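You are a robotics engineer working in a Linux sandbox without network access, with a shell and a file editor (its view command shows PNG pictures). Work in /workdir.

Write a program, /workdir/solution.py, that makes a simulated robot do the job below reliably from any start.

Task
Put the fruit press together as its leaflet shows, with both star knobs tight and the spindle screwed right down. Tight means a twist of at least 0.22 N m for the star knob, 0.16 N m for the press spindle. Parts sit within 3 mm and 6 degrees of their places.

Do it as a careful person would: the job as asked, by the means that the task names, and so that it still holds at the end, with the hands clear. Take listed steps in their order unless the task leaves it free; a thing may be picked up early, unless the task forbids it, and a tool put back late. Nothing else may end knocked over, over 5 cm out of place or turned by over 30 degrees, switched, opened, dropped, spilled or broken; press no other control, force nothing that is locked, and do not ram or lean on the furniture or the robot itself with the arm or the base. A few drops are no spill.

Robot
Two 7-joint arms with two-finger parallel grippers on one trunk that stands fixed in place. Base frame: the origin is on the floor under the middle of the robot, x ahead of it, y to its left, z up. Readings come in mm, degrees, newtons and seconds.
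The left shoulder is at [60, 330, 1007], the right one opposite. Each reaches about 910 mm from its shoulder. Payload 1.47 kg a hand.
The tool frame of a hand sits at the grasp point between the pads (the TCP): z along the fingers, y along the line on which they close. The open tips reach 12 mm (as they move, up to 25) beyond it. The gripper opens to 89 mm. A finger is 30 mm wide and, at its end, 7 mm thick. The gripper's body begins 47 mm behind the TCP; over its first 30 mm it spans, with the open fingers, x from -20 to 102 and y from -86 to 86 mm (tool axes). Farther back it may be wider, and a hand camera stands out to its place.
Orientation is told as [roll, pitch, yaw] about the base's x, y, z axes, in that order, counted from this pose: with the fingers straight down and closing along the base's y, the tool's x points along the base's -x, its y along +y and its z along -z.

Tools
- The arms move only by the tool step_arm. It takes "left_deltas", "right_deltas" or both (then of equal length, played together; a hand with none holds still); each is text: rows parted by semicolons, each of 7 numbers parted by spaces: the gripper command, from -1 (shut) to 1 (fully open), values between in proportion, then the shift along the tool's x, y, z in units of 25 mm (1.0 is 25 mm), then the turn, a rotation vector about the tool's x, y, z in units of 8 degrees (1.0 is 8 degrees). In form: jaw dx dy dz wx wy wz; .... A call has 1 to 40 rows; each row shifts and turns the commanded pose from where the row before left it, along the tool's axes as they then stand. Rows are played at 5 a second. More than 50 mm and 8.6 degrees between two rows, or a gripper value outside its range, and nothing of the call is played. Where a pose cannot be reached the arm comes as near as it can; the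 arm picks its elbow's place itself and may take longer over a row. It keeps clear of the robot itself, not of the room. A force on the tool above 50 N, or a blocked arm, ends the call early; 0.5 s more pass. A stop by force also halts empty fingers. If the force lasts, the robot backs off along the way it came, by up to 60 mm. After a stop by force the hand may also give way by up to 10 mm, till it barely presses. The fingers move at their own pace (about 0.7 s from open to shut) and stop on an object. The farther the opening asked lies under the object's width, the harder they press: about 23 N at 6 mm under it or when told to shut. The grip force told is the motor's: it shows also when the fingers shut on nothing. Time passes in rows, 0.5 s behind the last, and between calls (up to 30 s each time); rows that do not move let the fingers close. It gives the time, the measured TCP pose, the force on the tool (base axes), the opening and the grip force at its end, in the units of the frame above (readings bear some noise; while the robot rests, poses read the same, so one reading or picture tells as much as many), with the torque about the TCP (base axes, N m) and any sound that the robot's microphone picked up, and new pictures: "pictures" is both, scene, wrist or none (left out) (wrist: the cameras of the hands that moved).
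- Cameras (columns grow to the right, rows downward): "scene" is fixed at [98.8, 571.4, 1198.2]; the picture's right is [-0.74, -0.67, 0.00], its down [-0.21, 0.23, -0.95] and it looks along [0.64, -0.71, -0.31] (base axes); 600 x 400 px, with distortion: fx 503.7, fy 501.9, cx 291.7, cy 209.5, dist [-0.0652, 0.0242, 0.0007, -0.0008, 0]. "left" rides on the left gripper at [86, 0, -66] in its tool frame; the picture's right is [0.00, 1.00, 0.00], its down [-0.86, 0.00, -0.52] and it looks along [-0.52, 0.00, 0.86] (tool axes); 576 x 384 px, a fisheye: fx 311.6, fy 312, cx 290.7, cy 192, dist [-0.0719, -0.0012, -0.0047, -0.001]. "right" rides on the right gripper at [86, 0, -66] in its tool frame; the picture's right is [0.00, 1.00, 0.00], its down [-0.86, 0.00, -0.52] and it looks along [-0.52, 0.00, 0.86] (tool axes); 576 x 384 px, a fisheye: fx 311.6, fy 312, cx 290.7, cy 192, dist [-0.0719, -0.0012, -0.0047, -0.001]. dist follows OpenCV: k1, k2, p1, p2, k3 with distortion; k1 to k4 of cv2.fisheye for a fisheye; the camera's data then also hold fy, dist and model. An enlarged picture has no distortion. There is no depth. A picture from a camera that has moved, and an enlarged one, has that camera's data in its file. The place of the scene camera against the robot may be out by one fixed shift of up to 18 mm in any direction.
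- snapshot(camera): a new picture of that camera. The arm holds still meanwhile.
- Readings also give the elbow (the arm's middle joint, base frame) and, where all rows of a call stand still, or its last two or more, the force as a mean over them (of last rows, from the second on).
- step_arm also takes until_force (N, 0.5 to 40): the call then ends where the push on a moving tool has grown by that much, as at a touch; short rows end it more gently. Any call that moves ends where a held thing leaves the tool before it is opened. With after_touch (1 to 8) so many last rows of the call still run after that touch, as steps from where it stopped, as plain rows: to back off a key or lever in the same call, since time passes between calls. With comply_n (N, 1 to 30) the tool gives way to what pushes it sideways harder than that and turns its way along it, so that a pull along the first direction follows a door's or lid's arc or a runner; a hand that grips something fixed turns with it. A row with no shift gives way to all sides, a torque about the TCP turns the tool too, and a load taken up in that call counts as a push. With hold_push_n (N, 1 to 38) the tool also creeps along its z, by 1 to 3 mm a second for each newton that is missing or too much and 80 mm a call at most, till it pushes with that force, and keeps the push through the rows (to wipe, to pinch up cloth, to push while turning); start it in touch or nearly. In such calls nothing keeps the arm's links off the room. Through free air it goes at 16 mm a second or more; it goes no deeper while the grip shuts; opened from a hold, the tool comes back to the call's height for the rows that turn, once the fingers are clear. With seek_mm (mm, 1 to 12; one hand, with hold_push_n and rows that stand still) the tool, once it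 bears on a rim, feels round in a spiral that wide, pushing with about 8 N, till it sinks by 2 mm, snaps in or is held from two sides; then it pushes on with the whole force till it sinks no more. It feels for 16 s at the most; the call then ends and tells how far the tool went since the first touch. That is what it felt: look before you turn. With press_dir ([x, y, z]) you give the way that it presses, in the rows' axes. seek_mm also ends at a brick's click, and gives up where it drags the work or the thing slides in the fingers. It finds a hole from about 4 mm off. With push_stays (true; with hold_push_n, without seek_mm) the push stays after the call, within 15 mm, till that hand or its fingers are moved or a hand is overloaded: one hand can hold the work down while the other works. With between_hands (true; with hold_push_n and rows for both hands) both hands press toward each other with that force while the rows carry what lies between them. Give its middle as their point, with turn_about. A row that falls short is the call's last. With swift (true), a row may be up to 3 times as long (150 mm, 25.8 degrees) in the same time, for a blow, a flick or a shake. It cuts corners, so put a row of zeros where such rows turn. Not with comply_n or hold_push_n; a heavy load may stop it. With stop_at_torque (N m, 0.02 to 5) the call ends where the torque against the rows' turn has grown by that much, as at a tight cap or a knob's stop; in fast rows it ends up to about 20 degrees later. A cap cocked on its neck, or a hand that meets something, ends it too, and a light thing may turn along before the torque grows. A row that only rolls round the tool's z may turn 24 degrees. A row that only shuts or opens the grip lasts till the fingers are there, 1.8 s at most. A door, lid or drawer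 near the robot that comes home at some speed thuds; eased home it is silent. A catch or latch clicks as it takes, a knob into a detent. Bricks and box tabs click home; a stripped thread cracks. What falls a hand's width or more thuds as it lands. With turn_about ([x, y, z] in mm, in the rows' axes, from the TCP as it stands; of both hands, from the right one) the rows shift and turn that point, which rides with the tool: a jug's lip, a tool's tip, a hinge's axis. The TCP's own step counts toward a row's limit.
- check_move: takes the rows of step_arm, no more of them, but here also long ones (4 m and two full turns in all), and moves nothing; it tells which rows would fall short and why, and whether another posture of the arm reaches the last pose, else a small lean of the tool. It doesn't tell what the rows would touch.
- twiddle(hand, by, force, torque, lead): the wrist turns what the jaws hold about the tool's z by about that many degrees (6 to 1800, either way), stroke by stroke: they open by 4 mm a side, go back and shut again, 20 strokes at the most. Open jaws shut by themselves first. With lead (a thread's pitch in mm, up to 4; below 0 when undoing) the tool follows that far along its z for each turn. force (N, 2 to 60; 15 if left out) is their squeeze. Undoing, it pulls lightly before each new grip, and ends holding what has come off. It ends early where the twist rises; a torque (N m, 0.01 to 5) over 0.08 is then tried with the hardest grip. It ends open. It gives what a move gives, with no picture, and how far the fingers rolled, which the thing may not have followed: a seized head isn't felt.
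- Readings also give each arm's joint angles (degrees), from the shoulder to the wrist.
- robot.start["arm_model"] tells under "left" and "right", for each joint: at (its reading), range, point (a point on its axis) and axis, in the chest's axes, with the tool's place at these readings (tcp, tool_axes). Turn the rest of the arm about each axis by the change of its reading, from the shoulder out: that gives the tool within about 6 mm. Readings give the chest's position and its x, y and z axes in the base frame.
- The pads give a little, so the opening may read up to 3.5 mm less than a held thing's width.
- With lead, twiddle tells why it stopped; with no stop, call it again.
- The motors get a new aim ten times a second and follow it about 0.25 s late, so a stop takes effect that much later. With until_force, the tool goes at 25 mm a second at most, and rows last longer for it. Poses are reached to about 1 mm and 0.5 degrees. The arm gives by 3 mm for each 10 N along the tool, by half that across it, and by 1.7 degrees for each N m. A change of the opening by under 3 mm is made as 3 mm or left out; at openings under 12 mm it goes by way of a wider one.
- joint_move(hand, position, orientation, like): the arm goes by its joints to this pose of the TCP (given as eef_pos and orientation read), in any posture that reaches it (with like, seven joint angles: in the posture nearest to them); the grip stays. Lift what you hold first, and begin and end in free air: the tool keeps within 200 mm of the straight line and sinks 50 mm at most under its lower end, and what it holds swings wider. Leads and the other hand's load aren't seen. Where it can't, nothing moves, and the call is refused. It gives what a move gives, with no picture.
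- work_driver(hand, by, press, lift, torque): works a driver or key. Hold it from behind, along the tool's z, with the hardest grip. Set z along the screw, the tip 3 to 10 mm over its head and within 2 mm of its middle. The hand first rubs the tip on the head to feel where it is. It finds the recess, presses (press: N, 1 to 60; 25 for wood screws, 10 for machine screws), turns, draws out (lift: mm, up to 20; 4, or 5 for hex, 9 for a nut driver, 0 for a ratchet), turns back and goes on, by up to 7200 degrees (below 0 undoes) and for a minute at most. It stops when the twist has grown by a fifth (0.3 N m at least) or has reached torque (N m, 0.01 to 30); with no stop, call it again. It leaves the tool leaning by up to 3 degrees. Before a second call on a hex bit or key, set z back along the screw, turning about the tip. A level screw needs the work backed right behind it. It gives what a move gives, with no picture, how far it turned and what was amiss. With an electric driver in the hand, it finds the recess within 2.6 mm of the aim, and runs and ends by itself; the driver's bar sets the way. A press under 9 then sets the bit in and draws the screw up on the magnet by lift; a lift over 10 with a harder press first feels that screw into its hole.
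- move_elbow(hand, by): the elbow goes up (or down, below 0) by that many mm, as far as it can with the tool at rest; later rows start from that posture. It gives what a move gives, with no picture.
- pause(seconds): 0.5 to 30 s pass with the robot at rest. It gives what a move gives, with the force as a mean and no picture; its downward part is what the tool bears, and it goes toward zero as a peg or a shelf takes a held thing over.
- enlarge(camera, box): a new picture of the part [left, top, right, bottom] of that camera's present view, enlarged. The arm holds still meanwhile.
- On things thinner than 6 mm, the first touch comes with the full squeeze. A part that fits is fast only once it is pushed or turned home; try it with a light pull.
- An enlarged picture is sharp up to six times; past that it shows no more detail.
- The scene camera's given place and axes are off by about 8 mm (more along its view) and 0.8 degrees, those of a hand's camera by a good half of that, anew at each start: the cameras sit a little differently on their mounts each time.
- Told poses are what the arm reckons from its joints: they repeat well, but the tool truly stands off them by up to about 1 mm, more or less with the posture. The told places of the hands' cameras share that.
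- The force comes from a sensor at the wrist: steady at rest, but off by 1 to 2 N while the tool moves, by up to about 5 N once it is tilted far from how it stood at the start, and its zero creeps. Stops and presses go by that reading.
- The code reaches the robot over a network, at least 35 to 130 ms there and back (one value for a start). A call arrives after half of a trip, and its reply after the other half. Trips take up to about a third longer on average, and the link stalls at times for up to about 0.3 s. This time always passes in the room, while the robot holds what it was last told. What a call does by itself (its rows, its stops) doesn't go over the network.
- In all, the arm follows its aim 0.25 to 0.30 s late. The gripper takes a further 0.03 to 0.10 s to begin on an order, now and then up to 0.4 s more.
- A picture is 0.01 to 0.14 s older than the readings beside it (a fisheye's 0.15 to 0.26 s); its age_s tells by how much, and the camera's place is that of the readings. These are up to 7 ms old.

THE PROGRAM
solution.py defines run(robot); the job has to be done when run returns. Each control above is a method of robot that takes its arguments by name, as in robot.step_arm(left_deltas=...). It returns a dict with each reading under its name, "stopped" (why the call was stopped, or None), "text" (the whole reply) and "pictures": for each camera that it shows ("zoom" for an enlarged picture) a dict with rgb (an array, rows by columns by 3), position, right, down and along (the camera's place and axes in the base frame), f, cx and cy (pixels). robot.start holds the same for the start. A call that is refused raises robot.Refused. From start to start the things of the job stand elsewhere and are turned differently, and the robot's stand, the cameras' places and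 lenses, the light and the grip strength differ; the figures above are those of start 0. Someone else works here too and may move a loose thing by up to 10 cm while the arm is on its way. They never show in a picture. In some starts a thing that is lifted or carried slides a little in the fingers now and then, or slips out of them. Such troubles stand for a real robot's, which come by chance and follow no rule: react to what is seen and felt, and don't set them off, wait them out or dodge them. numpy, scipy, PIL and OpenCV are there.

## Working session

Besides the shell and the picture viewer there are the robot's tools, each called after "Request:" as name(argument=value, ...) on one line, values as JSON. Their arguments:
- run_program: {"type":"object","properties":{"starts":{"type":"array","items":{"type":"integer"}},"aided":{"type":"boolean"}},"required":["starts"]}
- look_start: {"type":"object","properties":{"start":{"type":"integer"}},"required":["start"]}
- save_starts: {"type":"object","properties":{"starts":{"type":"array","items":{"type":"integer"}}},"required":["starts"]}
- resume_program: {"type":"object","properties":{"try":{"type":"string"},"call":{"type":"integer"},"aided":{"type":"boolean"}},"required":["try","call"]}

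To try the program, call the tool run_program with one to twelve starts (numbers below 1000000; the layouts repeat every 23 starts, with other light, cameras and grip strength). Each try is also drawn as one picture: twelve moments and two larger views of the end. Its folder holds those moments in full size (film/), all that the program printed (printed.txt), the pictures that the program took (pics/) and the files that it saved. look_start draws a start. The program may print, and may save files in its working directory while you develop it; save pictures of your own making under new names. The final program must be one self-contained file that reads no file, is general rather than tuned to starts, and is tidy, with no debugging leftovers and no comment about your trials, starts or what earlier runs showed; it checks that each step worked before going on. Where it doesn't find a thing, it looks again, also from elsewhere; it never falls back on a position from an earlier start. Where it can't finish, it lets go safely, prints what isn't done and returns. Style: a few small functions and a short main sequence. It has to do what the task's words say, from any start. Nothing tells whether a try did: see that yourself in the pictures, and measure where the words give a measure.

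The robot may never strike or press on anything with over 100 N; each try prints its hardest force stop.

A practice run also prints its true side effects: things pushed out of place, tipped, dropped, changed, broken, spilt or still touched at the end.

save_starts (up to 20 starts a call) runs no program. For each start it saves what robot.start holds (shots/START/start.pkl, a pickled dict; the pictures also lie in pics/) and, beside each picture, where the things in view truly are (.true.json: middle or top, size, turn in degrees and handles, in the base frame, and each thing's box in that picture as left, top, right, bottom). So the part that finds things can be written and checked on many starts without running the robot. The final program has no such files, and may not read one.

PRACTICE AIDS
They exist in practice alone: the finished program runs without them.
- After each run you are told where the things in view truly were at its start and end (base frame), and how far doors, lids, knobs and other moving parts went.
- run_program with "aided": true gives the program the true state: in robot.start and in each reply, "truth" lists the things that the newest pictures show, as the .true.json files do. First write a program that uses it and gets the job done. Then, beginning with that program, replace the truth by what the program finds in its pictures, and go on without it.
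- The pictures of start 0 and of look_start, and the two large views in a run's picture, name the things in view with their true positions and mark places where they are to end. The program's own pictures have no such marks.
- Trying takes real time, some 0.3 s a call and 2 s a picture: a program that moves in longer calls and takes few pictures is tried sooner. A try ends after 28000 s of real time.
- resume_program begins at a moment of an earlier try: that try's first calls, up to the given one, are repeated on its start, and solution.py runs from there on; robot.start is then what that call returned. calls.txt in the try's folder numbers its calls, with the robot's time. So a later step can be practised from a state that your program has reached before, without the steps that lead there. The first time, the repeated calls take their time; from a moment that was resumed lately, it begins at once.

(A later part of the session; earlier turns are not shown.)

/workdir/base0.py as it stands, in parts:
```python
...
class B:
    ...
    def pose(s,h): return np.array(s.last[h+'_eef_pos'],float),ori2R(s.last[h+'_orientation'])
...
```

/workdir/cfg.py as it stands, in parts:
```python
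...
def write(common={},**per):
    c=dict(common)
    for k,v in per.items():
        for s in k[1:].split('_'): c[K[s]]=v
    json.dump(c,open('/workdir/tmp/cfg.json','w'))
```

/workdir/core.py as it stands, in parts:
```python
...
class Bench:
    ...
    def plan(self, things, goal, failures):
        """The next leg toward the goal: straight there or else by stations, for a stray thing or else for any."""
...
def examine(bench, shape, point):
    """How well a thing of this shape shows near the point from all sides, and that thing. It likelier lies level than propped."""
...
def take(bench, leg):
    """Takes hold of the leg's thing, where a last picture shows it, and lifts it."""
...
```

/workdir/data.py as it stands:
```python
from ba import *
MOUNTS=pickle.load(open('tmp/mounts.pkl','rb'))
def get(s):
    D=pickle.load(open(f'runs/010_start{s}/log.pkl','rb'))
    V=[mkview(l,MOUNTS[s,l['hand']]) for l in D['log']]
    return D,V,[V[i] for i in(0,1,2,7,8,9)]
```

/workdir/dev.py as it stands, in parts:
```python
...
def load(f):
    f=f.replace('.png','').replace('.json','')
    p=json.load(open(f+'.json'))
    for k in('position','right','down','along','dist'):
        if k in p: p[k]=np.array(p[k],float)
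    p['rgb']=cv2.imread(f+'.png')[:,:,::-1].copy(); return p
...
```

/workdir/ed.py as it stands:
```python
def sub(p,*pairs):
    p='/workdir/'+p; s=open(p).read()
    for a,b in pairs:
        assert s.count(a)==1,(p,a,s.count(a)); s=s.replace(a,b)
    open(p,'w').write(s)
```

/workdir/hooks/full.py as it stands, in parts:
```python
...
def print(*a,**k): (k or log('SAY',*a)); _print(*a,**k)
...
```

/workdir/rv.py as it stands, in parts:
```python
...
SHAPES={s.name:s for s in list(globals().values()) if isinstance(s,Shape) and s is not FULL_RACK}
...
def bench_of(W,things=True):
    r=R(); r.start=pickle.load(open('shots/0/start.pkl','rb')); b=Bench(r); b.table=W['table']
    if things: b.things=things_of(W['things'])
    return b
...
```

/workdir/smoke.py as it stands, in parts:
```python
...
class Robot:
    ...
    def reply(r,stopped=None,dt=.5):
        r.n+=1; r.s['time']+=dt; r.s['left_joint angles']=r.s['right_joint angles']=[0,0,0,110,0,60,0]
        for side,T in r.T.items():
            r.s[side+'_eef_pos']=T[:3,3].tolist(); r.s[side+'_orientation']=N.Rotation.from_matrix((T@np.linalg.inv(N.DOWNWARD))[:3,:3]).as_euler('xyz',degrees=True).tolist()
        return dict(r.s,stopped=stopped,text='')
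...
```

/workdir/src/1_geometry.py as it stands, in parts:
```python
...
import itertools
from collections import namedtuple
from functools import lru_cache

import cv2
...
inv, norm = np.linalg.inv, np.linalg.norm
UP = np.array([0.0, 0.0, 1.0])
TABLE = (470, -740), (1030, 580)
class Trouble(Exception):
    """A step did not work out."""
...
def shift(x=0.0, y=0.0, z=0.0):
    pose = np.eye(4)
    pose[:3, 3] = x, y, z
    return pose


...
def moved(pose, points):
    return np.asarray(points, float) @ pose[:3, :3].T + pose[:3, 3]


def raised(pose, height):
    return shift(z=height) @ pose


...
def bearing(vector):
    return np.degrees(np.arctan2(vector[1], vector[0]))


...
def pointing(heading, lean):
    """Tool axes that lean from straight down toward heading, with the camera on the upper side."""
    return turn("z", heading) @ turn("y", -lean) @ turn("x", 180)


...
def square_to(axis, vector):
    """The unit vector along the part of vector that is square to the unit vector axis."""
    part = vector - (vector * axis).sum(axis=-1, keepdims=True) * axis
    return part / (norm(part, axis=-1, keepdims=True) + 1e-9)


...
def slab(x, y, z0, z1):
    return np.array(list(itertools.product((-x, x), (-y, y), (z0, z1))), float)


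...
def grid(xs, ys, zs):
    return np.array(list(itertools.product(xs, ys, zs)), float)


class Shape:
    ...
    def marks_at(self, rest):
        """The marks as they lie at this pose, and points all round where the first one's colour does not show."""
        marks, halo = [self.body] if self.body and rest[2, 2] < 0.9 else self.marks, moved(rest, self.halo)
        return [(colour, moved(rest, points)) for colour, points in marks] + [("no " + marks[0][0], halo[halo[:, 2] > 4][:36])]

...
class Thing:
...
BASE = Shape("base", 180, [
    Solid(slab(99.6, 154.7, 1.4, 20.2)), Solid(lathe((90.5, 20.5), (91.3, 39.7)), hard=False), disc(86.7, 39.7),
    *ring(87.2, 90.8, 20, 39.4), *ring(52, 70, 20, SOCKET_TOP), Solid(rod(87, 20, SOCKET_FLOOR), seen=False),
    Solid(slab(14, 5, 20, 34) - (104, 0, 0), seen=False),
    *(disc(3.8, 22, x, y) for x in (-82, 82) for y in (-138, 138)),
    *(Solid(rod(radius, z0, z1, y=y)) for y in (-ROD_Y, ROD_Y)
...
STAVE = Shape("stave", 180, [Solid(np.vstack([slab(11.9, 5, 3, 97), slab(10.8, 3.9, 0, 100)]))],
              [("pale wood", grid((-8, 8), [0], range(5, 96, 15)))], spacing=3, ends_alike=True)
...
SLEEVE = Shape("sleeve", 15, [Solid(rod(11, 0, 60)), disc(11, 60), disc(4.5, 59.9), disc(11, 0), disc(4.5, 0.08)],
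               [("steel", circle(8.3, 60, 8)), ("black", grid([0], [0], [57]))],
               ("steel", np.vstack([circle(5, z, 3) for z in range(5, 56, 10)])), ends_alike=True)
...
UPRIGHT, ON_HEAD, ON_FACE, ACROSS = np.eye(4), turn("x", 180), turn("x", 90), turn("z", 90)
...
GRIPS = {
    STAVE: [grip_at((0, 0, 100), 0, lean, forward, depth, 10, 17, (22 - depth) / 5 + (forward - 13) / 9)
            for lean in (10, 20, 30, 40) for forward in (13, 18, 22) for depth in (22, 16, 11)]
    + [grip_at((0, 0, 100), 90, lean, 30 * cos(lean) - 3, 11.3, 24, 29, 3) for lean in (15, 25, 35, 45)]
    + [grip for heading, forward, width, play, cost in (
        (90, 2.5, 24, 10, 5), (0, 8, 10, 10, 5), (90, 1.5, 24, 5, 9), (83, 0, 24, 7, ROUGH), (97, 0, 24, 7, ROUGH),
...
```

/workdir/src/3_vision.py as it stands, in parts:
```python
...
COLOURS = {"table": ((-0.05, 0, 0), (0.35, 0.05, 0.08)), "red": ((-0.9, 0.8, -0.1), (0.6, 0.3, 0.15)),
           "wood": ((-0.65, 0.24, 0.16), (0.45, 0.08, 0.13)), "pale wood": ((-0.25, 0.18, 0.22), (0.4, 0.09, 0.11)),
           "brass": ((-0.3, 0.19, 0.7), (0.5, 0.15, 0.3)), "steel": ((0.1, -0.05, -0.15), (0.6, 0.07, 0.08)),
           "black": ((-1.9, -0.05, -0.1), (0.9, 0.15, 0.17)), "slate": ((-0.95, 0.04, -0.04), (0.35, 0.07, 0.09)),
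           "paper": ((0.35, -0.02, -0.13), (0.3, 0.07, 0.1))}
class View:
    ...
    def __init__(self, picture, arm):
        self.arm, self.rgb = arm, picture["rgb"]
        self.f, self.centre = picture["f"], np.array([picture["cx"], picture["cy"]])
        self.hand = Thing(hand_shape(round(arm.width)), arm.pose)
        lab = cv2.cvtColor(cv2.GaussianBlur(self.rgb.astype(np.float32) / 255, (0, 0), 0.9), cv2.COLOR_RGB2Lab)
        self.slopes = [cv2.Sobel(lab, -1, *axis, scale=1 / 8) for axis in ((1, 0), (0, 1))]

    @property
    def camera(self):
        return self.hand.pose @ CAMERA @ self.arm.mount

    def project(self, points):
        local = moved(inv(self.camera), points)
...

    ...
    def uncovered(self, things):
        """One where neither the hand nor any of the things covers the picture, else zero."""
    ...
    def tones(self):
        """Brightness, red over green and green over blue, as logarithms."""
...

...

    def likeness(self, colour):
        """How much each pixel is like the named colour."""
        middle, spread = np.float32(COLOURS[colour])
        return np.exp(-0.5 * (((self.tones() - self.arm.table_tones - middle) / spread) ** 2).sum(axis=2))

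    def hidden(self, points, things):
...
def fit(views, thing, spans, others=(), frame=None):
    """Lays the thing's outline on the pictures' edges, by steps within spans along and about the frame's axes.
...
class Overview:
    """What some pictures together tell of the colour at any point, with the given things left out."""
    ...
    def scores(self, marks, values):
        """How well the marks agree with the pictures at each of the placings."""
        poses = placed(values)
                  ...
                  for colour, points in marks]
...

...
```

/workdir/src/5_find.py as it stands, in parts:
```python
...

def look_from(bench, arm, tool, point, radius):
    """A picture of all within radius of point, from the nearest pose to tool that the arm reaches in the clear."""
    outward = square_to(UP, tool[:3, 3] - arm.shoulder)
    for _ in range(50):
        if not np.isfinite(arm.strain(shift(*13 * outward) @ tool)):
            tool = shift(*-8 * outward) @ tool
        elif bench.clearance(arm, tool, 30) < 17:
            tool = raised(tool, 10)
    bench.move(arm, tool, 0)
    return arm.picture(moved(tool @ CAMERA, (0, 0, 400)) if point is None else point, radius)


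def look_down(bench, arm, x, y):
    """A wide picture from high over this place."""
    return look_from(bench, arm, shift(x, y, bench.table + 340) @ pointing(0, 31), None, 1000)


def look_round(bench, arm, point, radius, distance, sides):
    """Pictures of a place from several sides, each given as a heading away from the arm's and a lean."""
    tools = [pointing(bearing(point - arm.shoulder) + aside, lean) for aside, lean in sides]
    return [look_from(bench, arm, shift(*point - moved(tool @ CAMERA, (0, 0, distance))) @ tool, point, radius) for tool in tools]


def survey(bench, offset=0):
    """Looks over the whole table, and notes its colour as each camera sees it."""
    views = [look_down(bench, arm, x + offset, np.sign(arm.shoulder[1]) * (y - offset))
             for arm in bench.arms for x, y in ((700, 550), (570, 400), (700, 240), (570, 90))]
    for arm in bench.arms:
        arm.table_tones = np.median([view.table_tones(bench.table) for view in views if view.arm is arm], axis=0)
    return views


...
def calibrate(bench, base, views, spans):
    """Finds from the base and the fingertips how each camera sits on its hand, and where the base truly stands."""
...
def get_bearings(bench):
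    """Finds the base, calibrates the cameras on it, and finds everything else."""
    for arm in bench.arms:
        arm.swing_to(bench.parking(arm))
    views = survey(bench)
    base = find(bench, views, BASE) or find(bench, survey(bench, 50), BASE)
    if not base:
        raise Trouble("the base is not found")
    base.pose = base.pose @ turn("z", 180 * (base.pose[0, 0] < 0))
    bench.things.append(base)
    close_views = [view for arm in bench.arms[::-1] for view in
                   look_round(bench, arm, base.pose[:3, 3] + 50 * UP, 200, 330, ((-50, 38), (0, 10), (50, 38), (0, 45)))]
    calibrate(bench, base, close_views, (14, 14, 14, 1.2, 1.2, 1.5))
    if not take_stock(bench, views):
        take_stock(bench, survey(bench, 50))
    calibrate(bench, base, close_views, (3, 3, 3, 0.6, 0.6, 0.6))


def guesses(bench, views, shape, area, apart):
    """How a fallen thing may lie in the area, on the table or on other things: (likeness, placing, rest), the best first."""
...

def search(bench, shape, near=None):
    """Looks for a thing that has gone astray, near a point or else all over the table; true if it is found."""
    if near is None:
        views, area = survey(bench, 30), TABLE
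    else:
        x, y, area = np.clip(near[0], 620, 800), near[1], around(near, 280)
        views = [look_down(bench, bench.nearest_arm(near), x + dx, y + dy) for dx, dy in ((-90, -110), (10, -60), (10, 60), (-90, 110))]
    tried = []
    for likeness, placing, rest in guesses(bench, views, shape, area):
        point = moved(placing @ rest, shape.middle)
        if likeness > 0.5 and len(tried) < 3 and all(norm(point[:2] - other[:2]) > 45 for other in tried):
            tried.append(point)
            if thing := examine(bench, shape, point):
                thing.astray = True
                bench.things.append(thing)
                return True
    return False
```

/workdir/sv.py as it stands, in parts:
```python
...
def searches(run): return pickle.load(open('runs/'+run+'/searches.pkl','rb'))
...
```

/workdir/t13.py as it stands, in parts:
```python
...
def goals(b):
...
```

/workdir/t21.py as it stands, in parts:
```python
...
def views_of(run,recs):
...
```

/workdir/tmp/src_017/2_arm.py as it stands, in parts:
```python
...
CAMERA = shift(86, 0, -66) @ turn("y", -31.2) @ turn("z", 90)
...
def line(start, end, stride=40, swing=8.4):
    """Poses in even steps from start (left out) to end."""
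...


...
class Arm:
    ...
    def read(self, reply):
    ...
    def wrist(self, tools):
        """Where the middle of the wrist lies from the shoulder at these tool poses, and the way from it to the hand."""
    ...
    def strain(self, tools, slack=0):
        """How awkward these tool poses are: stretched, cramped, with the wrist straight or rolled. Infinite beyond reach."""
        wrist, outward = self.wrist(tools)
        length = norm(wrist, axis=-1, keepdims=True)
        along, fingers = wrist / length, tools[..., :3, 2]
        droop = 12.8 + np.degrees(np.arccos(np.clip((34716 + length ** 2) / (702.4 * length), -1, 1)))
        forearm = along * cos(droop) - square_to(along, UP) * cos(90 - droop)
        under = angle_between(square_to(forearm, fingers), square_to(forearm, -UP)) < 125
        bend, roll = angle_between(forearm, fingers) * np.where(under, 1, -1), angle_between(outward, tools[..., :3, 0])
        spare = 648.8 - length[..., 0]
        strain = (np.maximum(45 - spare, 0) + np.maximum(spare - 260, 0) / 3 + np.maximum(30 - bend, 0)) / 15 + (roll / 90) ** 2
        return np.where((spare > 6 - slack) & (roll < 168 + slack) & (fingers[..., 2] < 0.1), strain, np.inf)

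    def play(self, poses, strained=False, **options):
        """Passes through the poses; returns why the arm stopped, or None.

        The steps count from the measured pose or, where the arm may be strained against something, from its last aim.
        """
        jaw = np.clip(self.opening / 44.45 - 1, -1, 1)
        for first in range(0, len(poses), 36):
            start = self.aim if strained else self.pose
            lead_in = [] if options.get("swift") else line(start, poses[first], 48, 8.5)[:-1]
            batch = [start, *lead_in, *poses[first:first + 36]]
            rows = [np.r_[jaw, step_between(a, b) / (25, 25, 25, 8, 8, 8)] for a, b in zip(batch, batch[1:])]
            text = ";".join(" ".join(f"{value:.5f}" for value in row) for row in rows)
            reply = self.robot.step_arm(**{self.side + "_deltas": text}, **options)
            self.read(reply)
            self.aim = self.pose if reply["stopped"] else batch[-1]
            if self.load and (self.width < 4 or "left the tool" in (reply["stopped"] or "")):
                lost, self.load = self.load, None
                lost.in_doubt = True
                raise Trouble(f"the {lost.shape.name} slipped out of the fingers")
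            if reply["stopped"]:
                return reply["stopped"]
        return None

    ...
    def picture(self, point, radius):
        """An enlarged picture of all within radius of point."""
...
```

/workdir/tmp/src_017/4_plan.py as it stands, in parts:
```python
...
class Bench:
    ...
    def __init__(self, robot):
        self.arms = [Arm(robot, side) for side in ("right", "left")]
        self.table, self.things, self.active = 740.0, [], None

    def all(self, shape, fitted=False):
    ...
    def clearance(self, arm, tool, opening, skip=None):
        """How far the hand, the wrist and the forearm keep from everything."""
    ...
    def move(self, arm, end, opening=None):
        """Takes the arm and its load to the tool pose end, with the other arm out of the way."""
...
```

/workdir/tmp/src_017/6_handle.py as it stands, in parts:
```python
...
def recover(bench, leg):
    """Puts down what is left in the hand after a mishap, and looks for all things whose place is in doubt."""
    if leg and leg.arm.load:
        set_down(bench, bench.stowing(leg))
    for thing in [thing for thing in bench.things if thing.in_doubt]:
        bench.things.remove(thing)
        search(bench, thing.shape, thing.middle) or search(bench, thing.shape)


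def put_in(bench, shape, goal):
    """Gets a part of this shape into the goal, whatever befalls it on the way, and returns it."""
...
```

```bash
cd /workdir; python - <<'E'
from sv import *
run,i='017_start10',37; c=searches(run)[i]
shape=SHAPES[c['shape']]; b=bench_of(c); close=views_of('runs/'+run,c['views']); p=np.r_[np.mean(c['area'],axis=0),760]; print(p)
core.look_round=lambda *a:close; sc,th=examine(b,shape,p)
for d in core.DEBUG: print(np.round(d[:5],2),moved(d[5],shape.middle).round(),d[5][2,:3].round(2))
for z in (833,):
    m=fit(close,Thing(SLEEVE,shift(669,35,z-30)),(3,3,3,0,0,0),b.things); print(m.score,m.share,m.pose[:3,3])
    o=Overview(close,[t for t in b.things if t.shape is shape]); print([o.scores([k],np.array([[*m.pose[:3,3],0,0,0]])) for k in shape.marks_at(UPRIGHT)])
E
```

```text
[676.6   27.67 760.  ]
[   0.74    0.23    0.9  -148.27    0.04] [615. -16. 919.] [0. 0. 1.]
[   0.74    0.21    0.89 -153.67    0.  ] [613. -14. 923.] [-0.15 -0.72  0.68]
[0.73 0.25 0.62 0.02 0.04] [663.  48. 770.] [0. 0. 1.]
[ 0.73  0.59  0.49 -2.94  0.  ] [655.  52. 759.] [-0.7  -0.7   0.15]
[0.73 0.33 0.66 7.98 0.04] [644.  54. 763.] [0. 0. 1.]
[0.73 0.91 0.35 3.93 0.  ] [655.  60. 751.] [-0.86 -0.5  -0.11]
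[  0.72   0.24   0.7  -19.98   0.04] [661.  58. 790.] [0. 0. 1.]
[  0.72   0.32   0.67 -19.68   0.  ] [660.  53. 788.] [-0.32  0.7   0.64]
[   0.78    0.28    1.   -119.2     0.04] [722.  -2. 871.] [0. 1. 0.]
[   0.78    0.37    1.   -100.7     0.  ] [722.  -2. 873.] [-0.09  0.47 -0.88]
[   0.78    0.38    1.   -120.29    0.04] [740.  -3. 872.] [0. 1. 0.]
[  0.78   0.46   0.9  -79.46   0.  ] [736.  -3. 851.] [0.13 0.58 0.8 ]
[   0.77    0.25    0.97 -116.5     0.04] [720.  -4. 868.] [0. 1. 0.]
[  0.77   0.4    0.92 -78.31   0.  ] [732. -11. 850.] [0.09 0.52 0.85]
[   0.77    0.27    1.   -118.9     0.04] [723.  -6. 870.] [0. 1. 0.]
[   0.77    0.42    0.91 -101.24    0.  ] [720.  -6. 872.] [ 0.31  0.52 -0.79]
0.92275579732291 1.0 [669.37  34.58 803.45]
[array([0.77], dtype=float32), array([0.01], dtype=float32), array([0.95], dtype=float32)]
```

```bash
cd /workdir; python - <<'E'
from ed import sub
sub('src/1_geometry.py',('("black", grid([0], [0], [57]))],','("no steel", grid([0], [0], [59]))],'),
("from collections import namedtuple\n","from collections import namedtuple\nfrom contextlib import suppress\n"))
sub('src/3_vision.py',
('''        self.slopes = [cv2.Sobel(lab, -1, *axis, scale=1 / 8) for axis in ((1, 0), (0, 1))]
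''','''        self.slopes = [cv2.Sobel(lab, -1, *axis, scale=1 / 8) for axis in ((1, 0), (0, 1))]
        self.novelty = 1
'''),
('''    def likeness(self, colour):
        """How much each pixel is like the named colour."""
        middle, spread = np.float32(COLOURS[colour])
        return np.exp(-0.5 * (((self.tones() - self.arm.table_tones - middle) / spread) ** 2).sum(axis=2))
''','''    def compare(self, earlier, parts, table):
        """Plays down all that an earlier picture from the same place showed alike, save where the parts stood in it."""
        corners = slab(150, 150, 0, 0)[::2] + (*self.camera[:2, 3], table)
        warp = cv2.getPerspectiveTransform(*(view.project(corners).astype(np.float32) for view in (earlier, self)))
        before = cv2.warpPerspective(np.dstack([earlier.tones(), earlier.uncovered(parts)]), warp, self.rgb.shape[1::-1],
                                     borderMode=cv2.BORDER_REPLICATE)
        now, patch = self.tones() - np.median(self.tones() - before[..., :3], axis=(0, 1)), np.ones((3, 3))
        change = (now - now.clip(cv2.erode(before, patch)[..., :3], cv2.dilate(before, patch)[..., :3])) / (0.08, 0.025, 0.03)
        self.novelty = cv2.dilate(1 - 0.8 * before[..., 3] * np.exp(-0.5 * (change ** 2).sum(axis=2)), patch).astype(np.float32)

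    def likeness(self, colour):
        """How much each pixel is like the named colour."""
        middle, spread = np.float32(COLOURS[colour])
        return self.novelty * np.exp(-0.5 * (((self.tones() - self.arm.table_tones - middle) / spread) ** 2).sum(axis=2))
'''))
sub('src/2_arm.py',('''            if self.load and (self.width < 4 or "left the tool" in (reply["stopped"] or "")):
                lost, self.load = self.load, None
                lost.in_doubt = True
                raise Trouble(f"the {lost.shape.name} slipped out of the fingers")
''','''            dropped = "left the tool" in (reply["stopped"] or "")
            if self.load and (self.width < 4 or dropped):
                lost, self.load = self.load, None
                lost.in_doubt = True
                raise Trouble(f"the {lost.shape.name} slipped out of the fingers")
            if dropped:
                return self.play(poses[-1:], **options)
'''),
("(spare > 6 - slack) & (roll","(spare > 6 - slack) & (spare < 390 + slack) & (roll"))
sub('src/4_plan.py',("self.table, self.things, self.active = 740.0, [], None","self.table, self.things, self.active = 740.0, [], None\n        self.first_views, self.first_parts = [], []"))
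s=open('src/5_find.py').read()
a=s.index('def look_from'); b=s.index('def look_down')
s=s[:a]+'''def look_from(bench, arm, tool, point, radius):
    """A picture of all within radius of point, from the nearest pose to tool that the arm reaches in the clear."""
    outward = square_to(UP, tool[:3, 3] - arm.shoulder)
    for _ in range(50):
        reach = norm(arm.wrist(tool)[0])
        if not 300 < reach < 630:
            tool = shift(*8 * np.sign(500 - reach) * outward) @ tool
        elif bench.clearance(arm, tool, 30) < 17:
            tool = raised(tool, 10)
    with suppress(FellShort):
        bench.move(arm, tool, 0)
    return arm.picture(moved(tool @ CAMERA, (0, 0, 400)) if point is None else point, radius)


'''+s[b:]
a=s.index('def look_down'); b=s.index('def look_round'); s=s[:a]+s[b:]
s=s.replace('''    views = [look_down(bench, arm, x + offset, np.sign(arm.shoulder[1]) * (y - offset))
             for arm in bench.arms for x, y in ((700, 550), (570, 400), (700, 240), (570, 90))]
''','''    views = [look_from(bench, arm, shift(x + offset, np.sign(arm.shoulder[1]) * (y - offset), 1080) @ pointing(0, 31), None, 1000)
             for arm in bench.arms for x, y in ((700, 550), (570, 400), (700, 240), (570, 90))]
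''')
s=s.replace('''    calibrate(bench, base, close_views, (3, 3, 3, 0.6, 0.6, 0.6))
''','''    calibrate(bench, base, close_views, (3, 3, 3, 0.6, 0.6, 0.6))
    bench.first_views = views
    bench.first_parts = [Thing(thing.shape, thing.pose) for thing in bench.things if thing.shape in GRIPS]
''')
a=s.index('def search')
s=s[:a]+'''def search(bench, shape):
    """Looks for a thing that has gone astray, first where the table has changed; true if it is found."""
    for offset in (0, 50):
        views, tried, best = survey(bench, offset), [], (0.6, None)
        for view, earlier in zip(views, [] if offset else bench.first_views):
            view.compare(earlier, bench.first_parts, bench.table)
        for likeness, placing, rest in guesses(bench, views, shape, TABLE, 20):
            point = moved(placing @ rest, shape.middle)
            if likeness > 0.5 and best[0] < 0.7 and len(tried) < 4 and all(norm(point[:2] - other[:2]) > 35 for other in tried):
                tried.append(point)
                best = max(best, examine(bench, shape, point), key=lambda finding: finding[0])
        if thing := best[1]:
            thing.astray = True
            bench.things.append(thing)
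            return True
    return False
'''
open('src/5_find.py','w').write(s)
sub('src/6_handle.py',('''        bench.things.remove(thing)
        search(bench, thing.shape, thing.middle) or search(bench, thing.shape)
''','''        bench.things.remove(thing)
        if arm := bench.active:
            arm.play(line(arm.pose, raised(arm.pose, np.clip(bench.table + 270 - arm.pose[2, 3], 0, 140))))
        search(bench, thing.shape)
'''))
E
python build.py; (python t28.py 017_start0:3 017_start11:21 017_start10:37 > tmp/a.txt & python t27.py sleeve 017_start{0,2,3,5,6,7,8,9,10,11} 016_start{1,4,13} > tmp/b.txt; wait); cat tmp/a.txt tmp/b.txt; cat t13.py
```

```text
start0 3 leeve like 0.83/0.85 score 0.67 prop at [661 228 756] up [ 0.3   0.94 -0.17] n6 next 0.42 notruth 8s
start11 21 leeve like 0.89/0.90 score 0.92 level at [614 -47 770] up [0. 0. 1.] n4 next 0.60 ERR 0.8 tilt 0/0 truth 11s
start10 37 leeve like 0.91/0.91 score 0.93 level at [669  35 833] up [0. 0. 1.] n2 next 0.61 ERR 0.8 tilt 0/0 truth 12s
"""offline planner test with fallen things"""
from data import *
import sys
Wd=pickle.load(open('tmp/worlds.pkl','rb'))
SH=dict(base=BASE,rack=RACK,leaflet=LEAFLET,hoop=HOOP,plate=PLATE,beam=BEAM,sleeve=SLEEVE,knob=KNOB,spindle=SPINDLE,stand=STAND,stave=STAVE)
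class R: pass
def mk(s,dy=0):
    r=R(); r.start=pickle.load(open(f'shots/{s}/start.pkl','rb')); b=Bench(r)
    b.things=[Thing(SH[k.rstrip('0123456789')],shift(y=dy)@p) for k,p in Wd[s].items()]; return b
def tooldesc(arm,t): return '(%.0f %.0f %.0f) lean%.0f h%.0f rel%.0f %s'%(*t[:3,3],angle_between(t[:3,2],-UP),bearing(t[:3,2]),wrapped(bearing(t[:3,2])-bearing(t[:3,3]-arm.shoulder)),'camup' if t[2,0]>=0 else 'CAMLOW')
def desc(p):
    g=p.grip
    return '%s g%d w%d take %s c%.1f | put %s c%.1f %s'%(p.arm.side[0],[x is g for x in GRIPS[p.take.thing.shape]].index(True),g.width,tooldesc(p.arm,p.take.pose@g.pose),p.take.cost%40,tooldesc(p.arm,p.put.pose@g.pose),p.put.cost,'' if p.goal.host else 'STATION up%.0f'%abs(p.goal.pose[2,2]))
def do(b,name,shape,goal,show=True):
    for n in range(6):
        t=time.time(); p=b.plan(b.all(shape),goal,[])
        if show or not p or p.goal is not goal or n: print(name.ljust(6),desc(p) if p else 'NONE','%.1fs'%(time.time()-t),flush=True)
        if not p: th=b.all(shape)[0]; break
        th=p.take.thing; th.pose=p.put.pose; th.astray=True; b.active=p.arm
        if p.goal is goal: break
    th.pose=goal.pose; th.fitted=True
    return n+1 if p else 0
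def goals(b):
    H=b.all(BASE)[0]; B=H.pose
    return [(str(a),STAVE,Goal(H,B@turn('z',a)@shift(60,0,27)@turn('z',90),112,19,(0,5,9,14))) for a in [0,-60,60,-30,-90,-120,30,-150,90,120,150,180]]+[
     ('hoop',HOOP,Goal(H,B@shift(z=113),40,14,(0,5,9))),('plate',PLATE,Goal(H,B@shift(z=46),105,85)),
     *[('sleeve',SLEEVE,Goal(H,B@shift(0,y,100),106,92)) for y in(-118,118)],('beam',BEAM,Goal(H,B@shift(z=160)@turn('z',90),46,32)),
     *[('knob',KNOB,Goal(H,B@shift(0,y,191),18,0,(0,),60)) for y in(118,-118)],('spind',SPINDLE,Goal(H,B@shift(z=152),52,36,(0,),int(os.environ.get('SW',60))))]
import os
if __name__=='__main__':
  for s in map(int,sys.argv[1:]):
    b=mk(s); print('start',s,b.all(BASE)[0].pose[:3,3])
    for name,shape,goal in goals(b): do(b,name,shape,goal,name in('30','spind'))Traceback (most recent call last):
  File "/workdir/t27.py", line 10, in <module>
    for l,p in o.candidates(shape.marks_at(rest),TABLE,(b.table,b.table),0):
               ~~~~~~~~~~~~^^^^^^^^^^^^^^^^^^^^^^^^^^^^^^^^^^^^^^^^^^^^^^^^
TypeError: Overview.candidates() missing 1 required positional argument: 'apart'
```

```bash
cd /workdir; sed -i 's/(b.table,b.table),0):/(b.table,b.table),0,20):/' t27.py; cat > cases.py <<'E'
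"""real fallen cases -> tmp/cases.pkl"""
from rv import *
import re,os
C=[]
for f in sorted(glob.glob('runs/016_*/cases.pkl')):
    for i,c in enumerate(pickle.load(open(f,'rb'))):
        if c.get('pose') is not None: C.append(dict(id=f.split('/')[1].replace('_start','.')+':%d'%i,things=c['things'],table=c['table'],shape=c['shape'],pose=c['pose']))
for f in sorted(glob.glob('runs/01[7-9]_*/log.txt')+glob.glob('runs/0[2-9]*/log.txt')):
    run=os.path.dirname(f)
    for l in open(f):
        m=re.match(r'\[(\d+)\] FOUND truth(.*)',l)
        if m and os.path.exists(run+'/state_%s.pkl'%m.group(1)):
            W=pickle.load(open(run+'/state_%s.pkl'%m.group(1),'rb')); n,p,_=W['things'][-1]; mid=moved(p,SHAPES[n].middle)
            tr=[np.array(t[0]) for t in eval('['+m.group(2).strip().replace(') (','),(')+']')]
            if n=='hoop' and '017' in run or mid[0]<480 or mid[0]>930 or (n=='stave' and not any(norm(t-mid)<8 for t in tr)): continue
            C.append(dict(id=run[5:].replace('_start','.')+':'+m.group(1),things=W['things'][:-1],table=W['table'],shape=n,pose=p))
pickle.dump(C,open('tmp/cases.pkl','wb')); print(len(C))
E
cat > t31.py <<'E'
"""planner on all real cases"""
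from t13 import *
import rv
def case_bench(c):
    b=rv.bench_of(c); th=Thing(rv.SHAPES[c['shape']],c['pose']); th.astray=True
    b.things=[t for t in b.things if not(t.shape is STAVE and not t.fitted and abs(t.pose[2,2])<.9)]+[th]
    G=[g for g in goals(b) if g[1] is th.shape and not any(norm(t.pose[:2,3]-g[2].pose[:2,3])<5 for t in b.all(th.shape,True))]
    return b,th,G[0][2]
def cases(args):
    C=pickle.load(open('tmp/cases.pkl','rb'))
    if args and '/' in args[0]: k,n=map(int,args[0].split('/')); return C[k::n]
    return [c for c in C if not args or any(c['id'].startswith(a) for a in args)]
def where(b,th): return '%s (%.0f %.0f %.0f) up%s h%.0f n%d'%(th.shape.name[-5:],*(th.middle-(0,b.all(BASE)[0].pose[1,3],740)),np.abs(th.pose[2,:3]).round(1),bearing(th.pose[:,2]),len(b.all(STAVE,True)))
if __name__=='__main__':
  for c in cases(sys.argv[1:]):
    b,th,g=case_bench(c); t=time.time(); p=b.plan([th],g,[]); s='ok %s c%.1f %s'%(p.arm.side[0],p.take.cost,'direct' if p.goal is g else '') if p else 'NONE'
    if not p:
        b.things=[t for t in b.things if t is th or t.shape not in GRIPS]; s+=' bare: %s'%bool(b.plan([th],g,[]))
    print(c['id'],where(b,th),s,'%.0fs'%(time.time()-t),flush=True)
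E
python cases.py; (python t31.py 0/2 > tmp/a.txt & python t31.py 1/2 > tmp/b.txt; wait); cat tmp/a.txt tmp/b.txt | sort
```

```text
44
016.10:0 plate (798 214 42) up[0. 0. 1.] h26 n0 ok l c0.6 direct 1s
016.13:0 plate (723 32 88) up[0. 0. 1.] h118 n0 ok l c0.4 direct 0s
016.1:0 stave (857 26 4) up[0.1 1.  0. ] h-70 n0 NONE bare: False 4s
016.1:1 stave (778 89 43) up[0.  1.  0.3] h28 n1 ok r c3.1 direct 0s
016.1:2 stave (517 161 12) up[1. 0. 0.] h116 n2 ok r c1.5  7s
016.1:3 stave (601 203 6) up[0. 1. 0.] h-81 n3 ok l c3.1  5s
016.1:4 stave (603 73 6) up[0.  1.  0.1] h94 n0 NONE bare: True 10s
016.1:6 plate (621 637 42) up[0. 0. 1.] h-160 n4 ok l c0.8 direct 0s
016.1:7 leeve (599 495 29) up[0. 0. 1.] h59 n4 ok l c0.8 direct 0s
016.2:6 hoop (858 -328 8) up[0. 0. 1.] h28 n6 ok r c1.4 direct 0s
016.2:7 hoop (705 -153 31) up[0.1 0.3 1. ] h-89 n6 ok r c1.4 direct 0s
016.2:8 plate (860 333 47) up[0.  0.1 1. ] h33 n6 ok l c0.7 direct 1s
016.7:0 stave (714 210 55) up[0.  0.2 1. ] h2 n0 ok l c1.8  3s
016.7:1 stave (727 202 23) up[0.  0.9 0.4] h10 n1 ok r c3.7 direct 1s
016.7:2 stave (816 -80 27) up[0.1 1.  0. ] h21 n2 ok r c3.6  6s
016.7:3 stave (576 251 5) up[0.1 1.  0. ] h-95 n0 NONE bare: True 8s
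016.7:4 stave (593 -79 6) up[0. 1. 0.] h-77 n0 NONE bare: True 8s
016.7:5 stave (727 -39 46) up[0.1 1.  0.3] h-91 n0 NONE bare: True 7s
016.7:6 stave (566 139 49) up[0. 0. 1.] h-135 n4 ok r c1.0 direct 0s
016.7:7 hoop (798 -282 9) up[0. 0. 1.] h158 n4 ok r c0.9 direct 0s
016.8:0 plate (751 28 88) up[0. 0. 1.] h64 n0 ok r c0.4 direct 0s
016.8:2 sbeam (937 -5 14) up[0. 0. 1.] h127 n0 NONE bare: False 0s
017.0:258 plate (819 277 42) up[0. 0. 1.] h0 n12 ok l c0.6 direct 1s
017.0:317 leeve (661 429 11) up[0. 1. 0.] h-77 n12 ok l c3.0 direct 0s
017.11:471 leeve (617 57 30) up[0.  0.2 1. ] h-132 n0 ok l c1.2 direct 0s
017.11:521 sbeam (566 6 13) up[0. 0. 1.] h172 n0 NONE bare: False 0s
017.2:157 stave (787 206 11) up[1. 0. 0.] h-145 n0 NONE bare: False 5s
017.3:170 stave (574 325 15) up[0.  1.  0.2] h173 n7 ok r c2.4 direct 1s
017.3:245 stave (707 325 57) up[0. 0. 1.] h-116 n10 ok l c2.1 direct 1s
017.5:81 stave (675 99 71) up[0. 0. 1.] h-19 n0 ok r c0.5 direct 0s
017.6:533 indle (582 -478 15) up[0.2 1.  0. ] h-96 n12 ok r c3.4 direct 0s
017.7:197 stave (587 310 18) up[0.  1.  0.2] h-152 n7 ok l c5.1  3s
017.7:63 stave (609 40 26) up[0.1 0.9 0.4] h105 n0 ok r c3.3 direct 0s
017.8:151 stave (597 136 14) up[1. 0. 0.] h87 n3 ok l c2.4  6s
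017.8:179 stave (597 137 14) up[1. 0. 0.] h87 n3 ok l c1.7  5s
017.8:269 stave (675 35 56) up[1. 0. 0.] h-109 n5 ok r c1.5 direct 1s
017.8:326 stave (756 228 14) up[0.1 1.  0.2] h-0 n7 ok l c1.3  4s
017.8:386 stave (661 183 23) up[0.1 1.  0.2] h-111 n8 ok r c1.5  11s
017.8:446 stave (633 115 28) up[0.1 1.  0. ] h16 n9 ok l c2.9 direct 2s
017.8:490 stave (704 168 29) up[0. 1. 0.] h-129 n10 ok l c3.3  4s
017.8:524 stave (634 267 24) up[0.1 1.  0. ] h157 n10 ok l c1.1  3s
017.8:744 stave (570 198 20) up[0.1 1.  0.3] h81 n10 ok r c1.9 direct 1s
017.9:323 plate (878 188 44) up[0. 0. 1.] h170 n0 ok l c1.7 direct 0s
017.9:418 sbeam (532 -61 13) up[0. 0. 1.] h10 n0 NONE bare: False 0s
```

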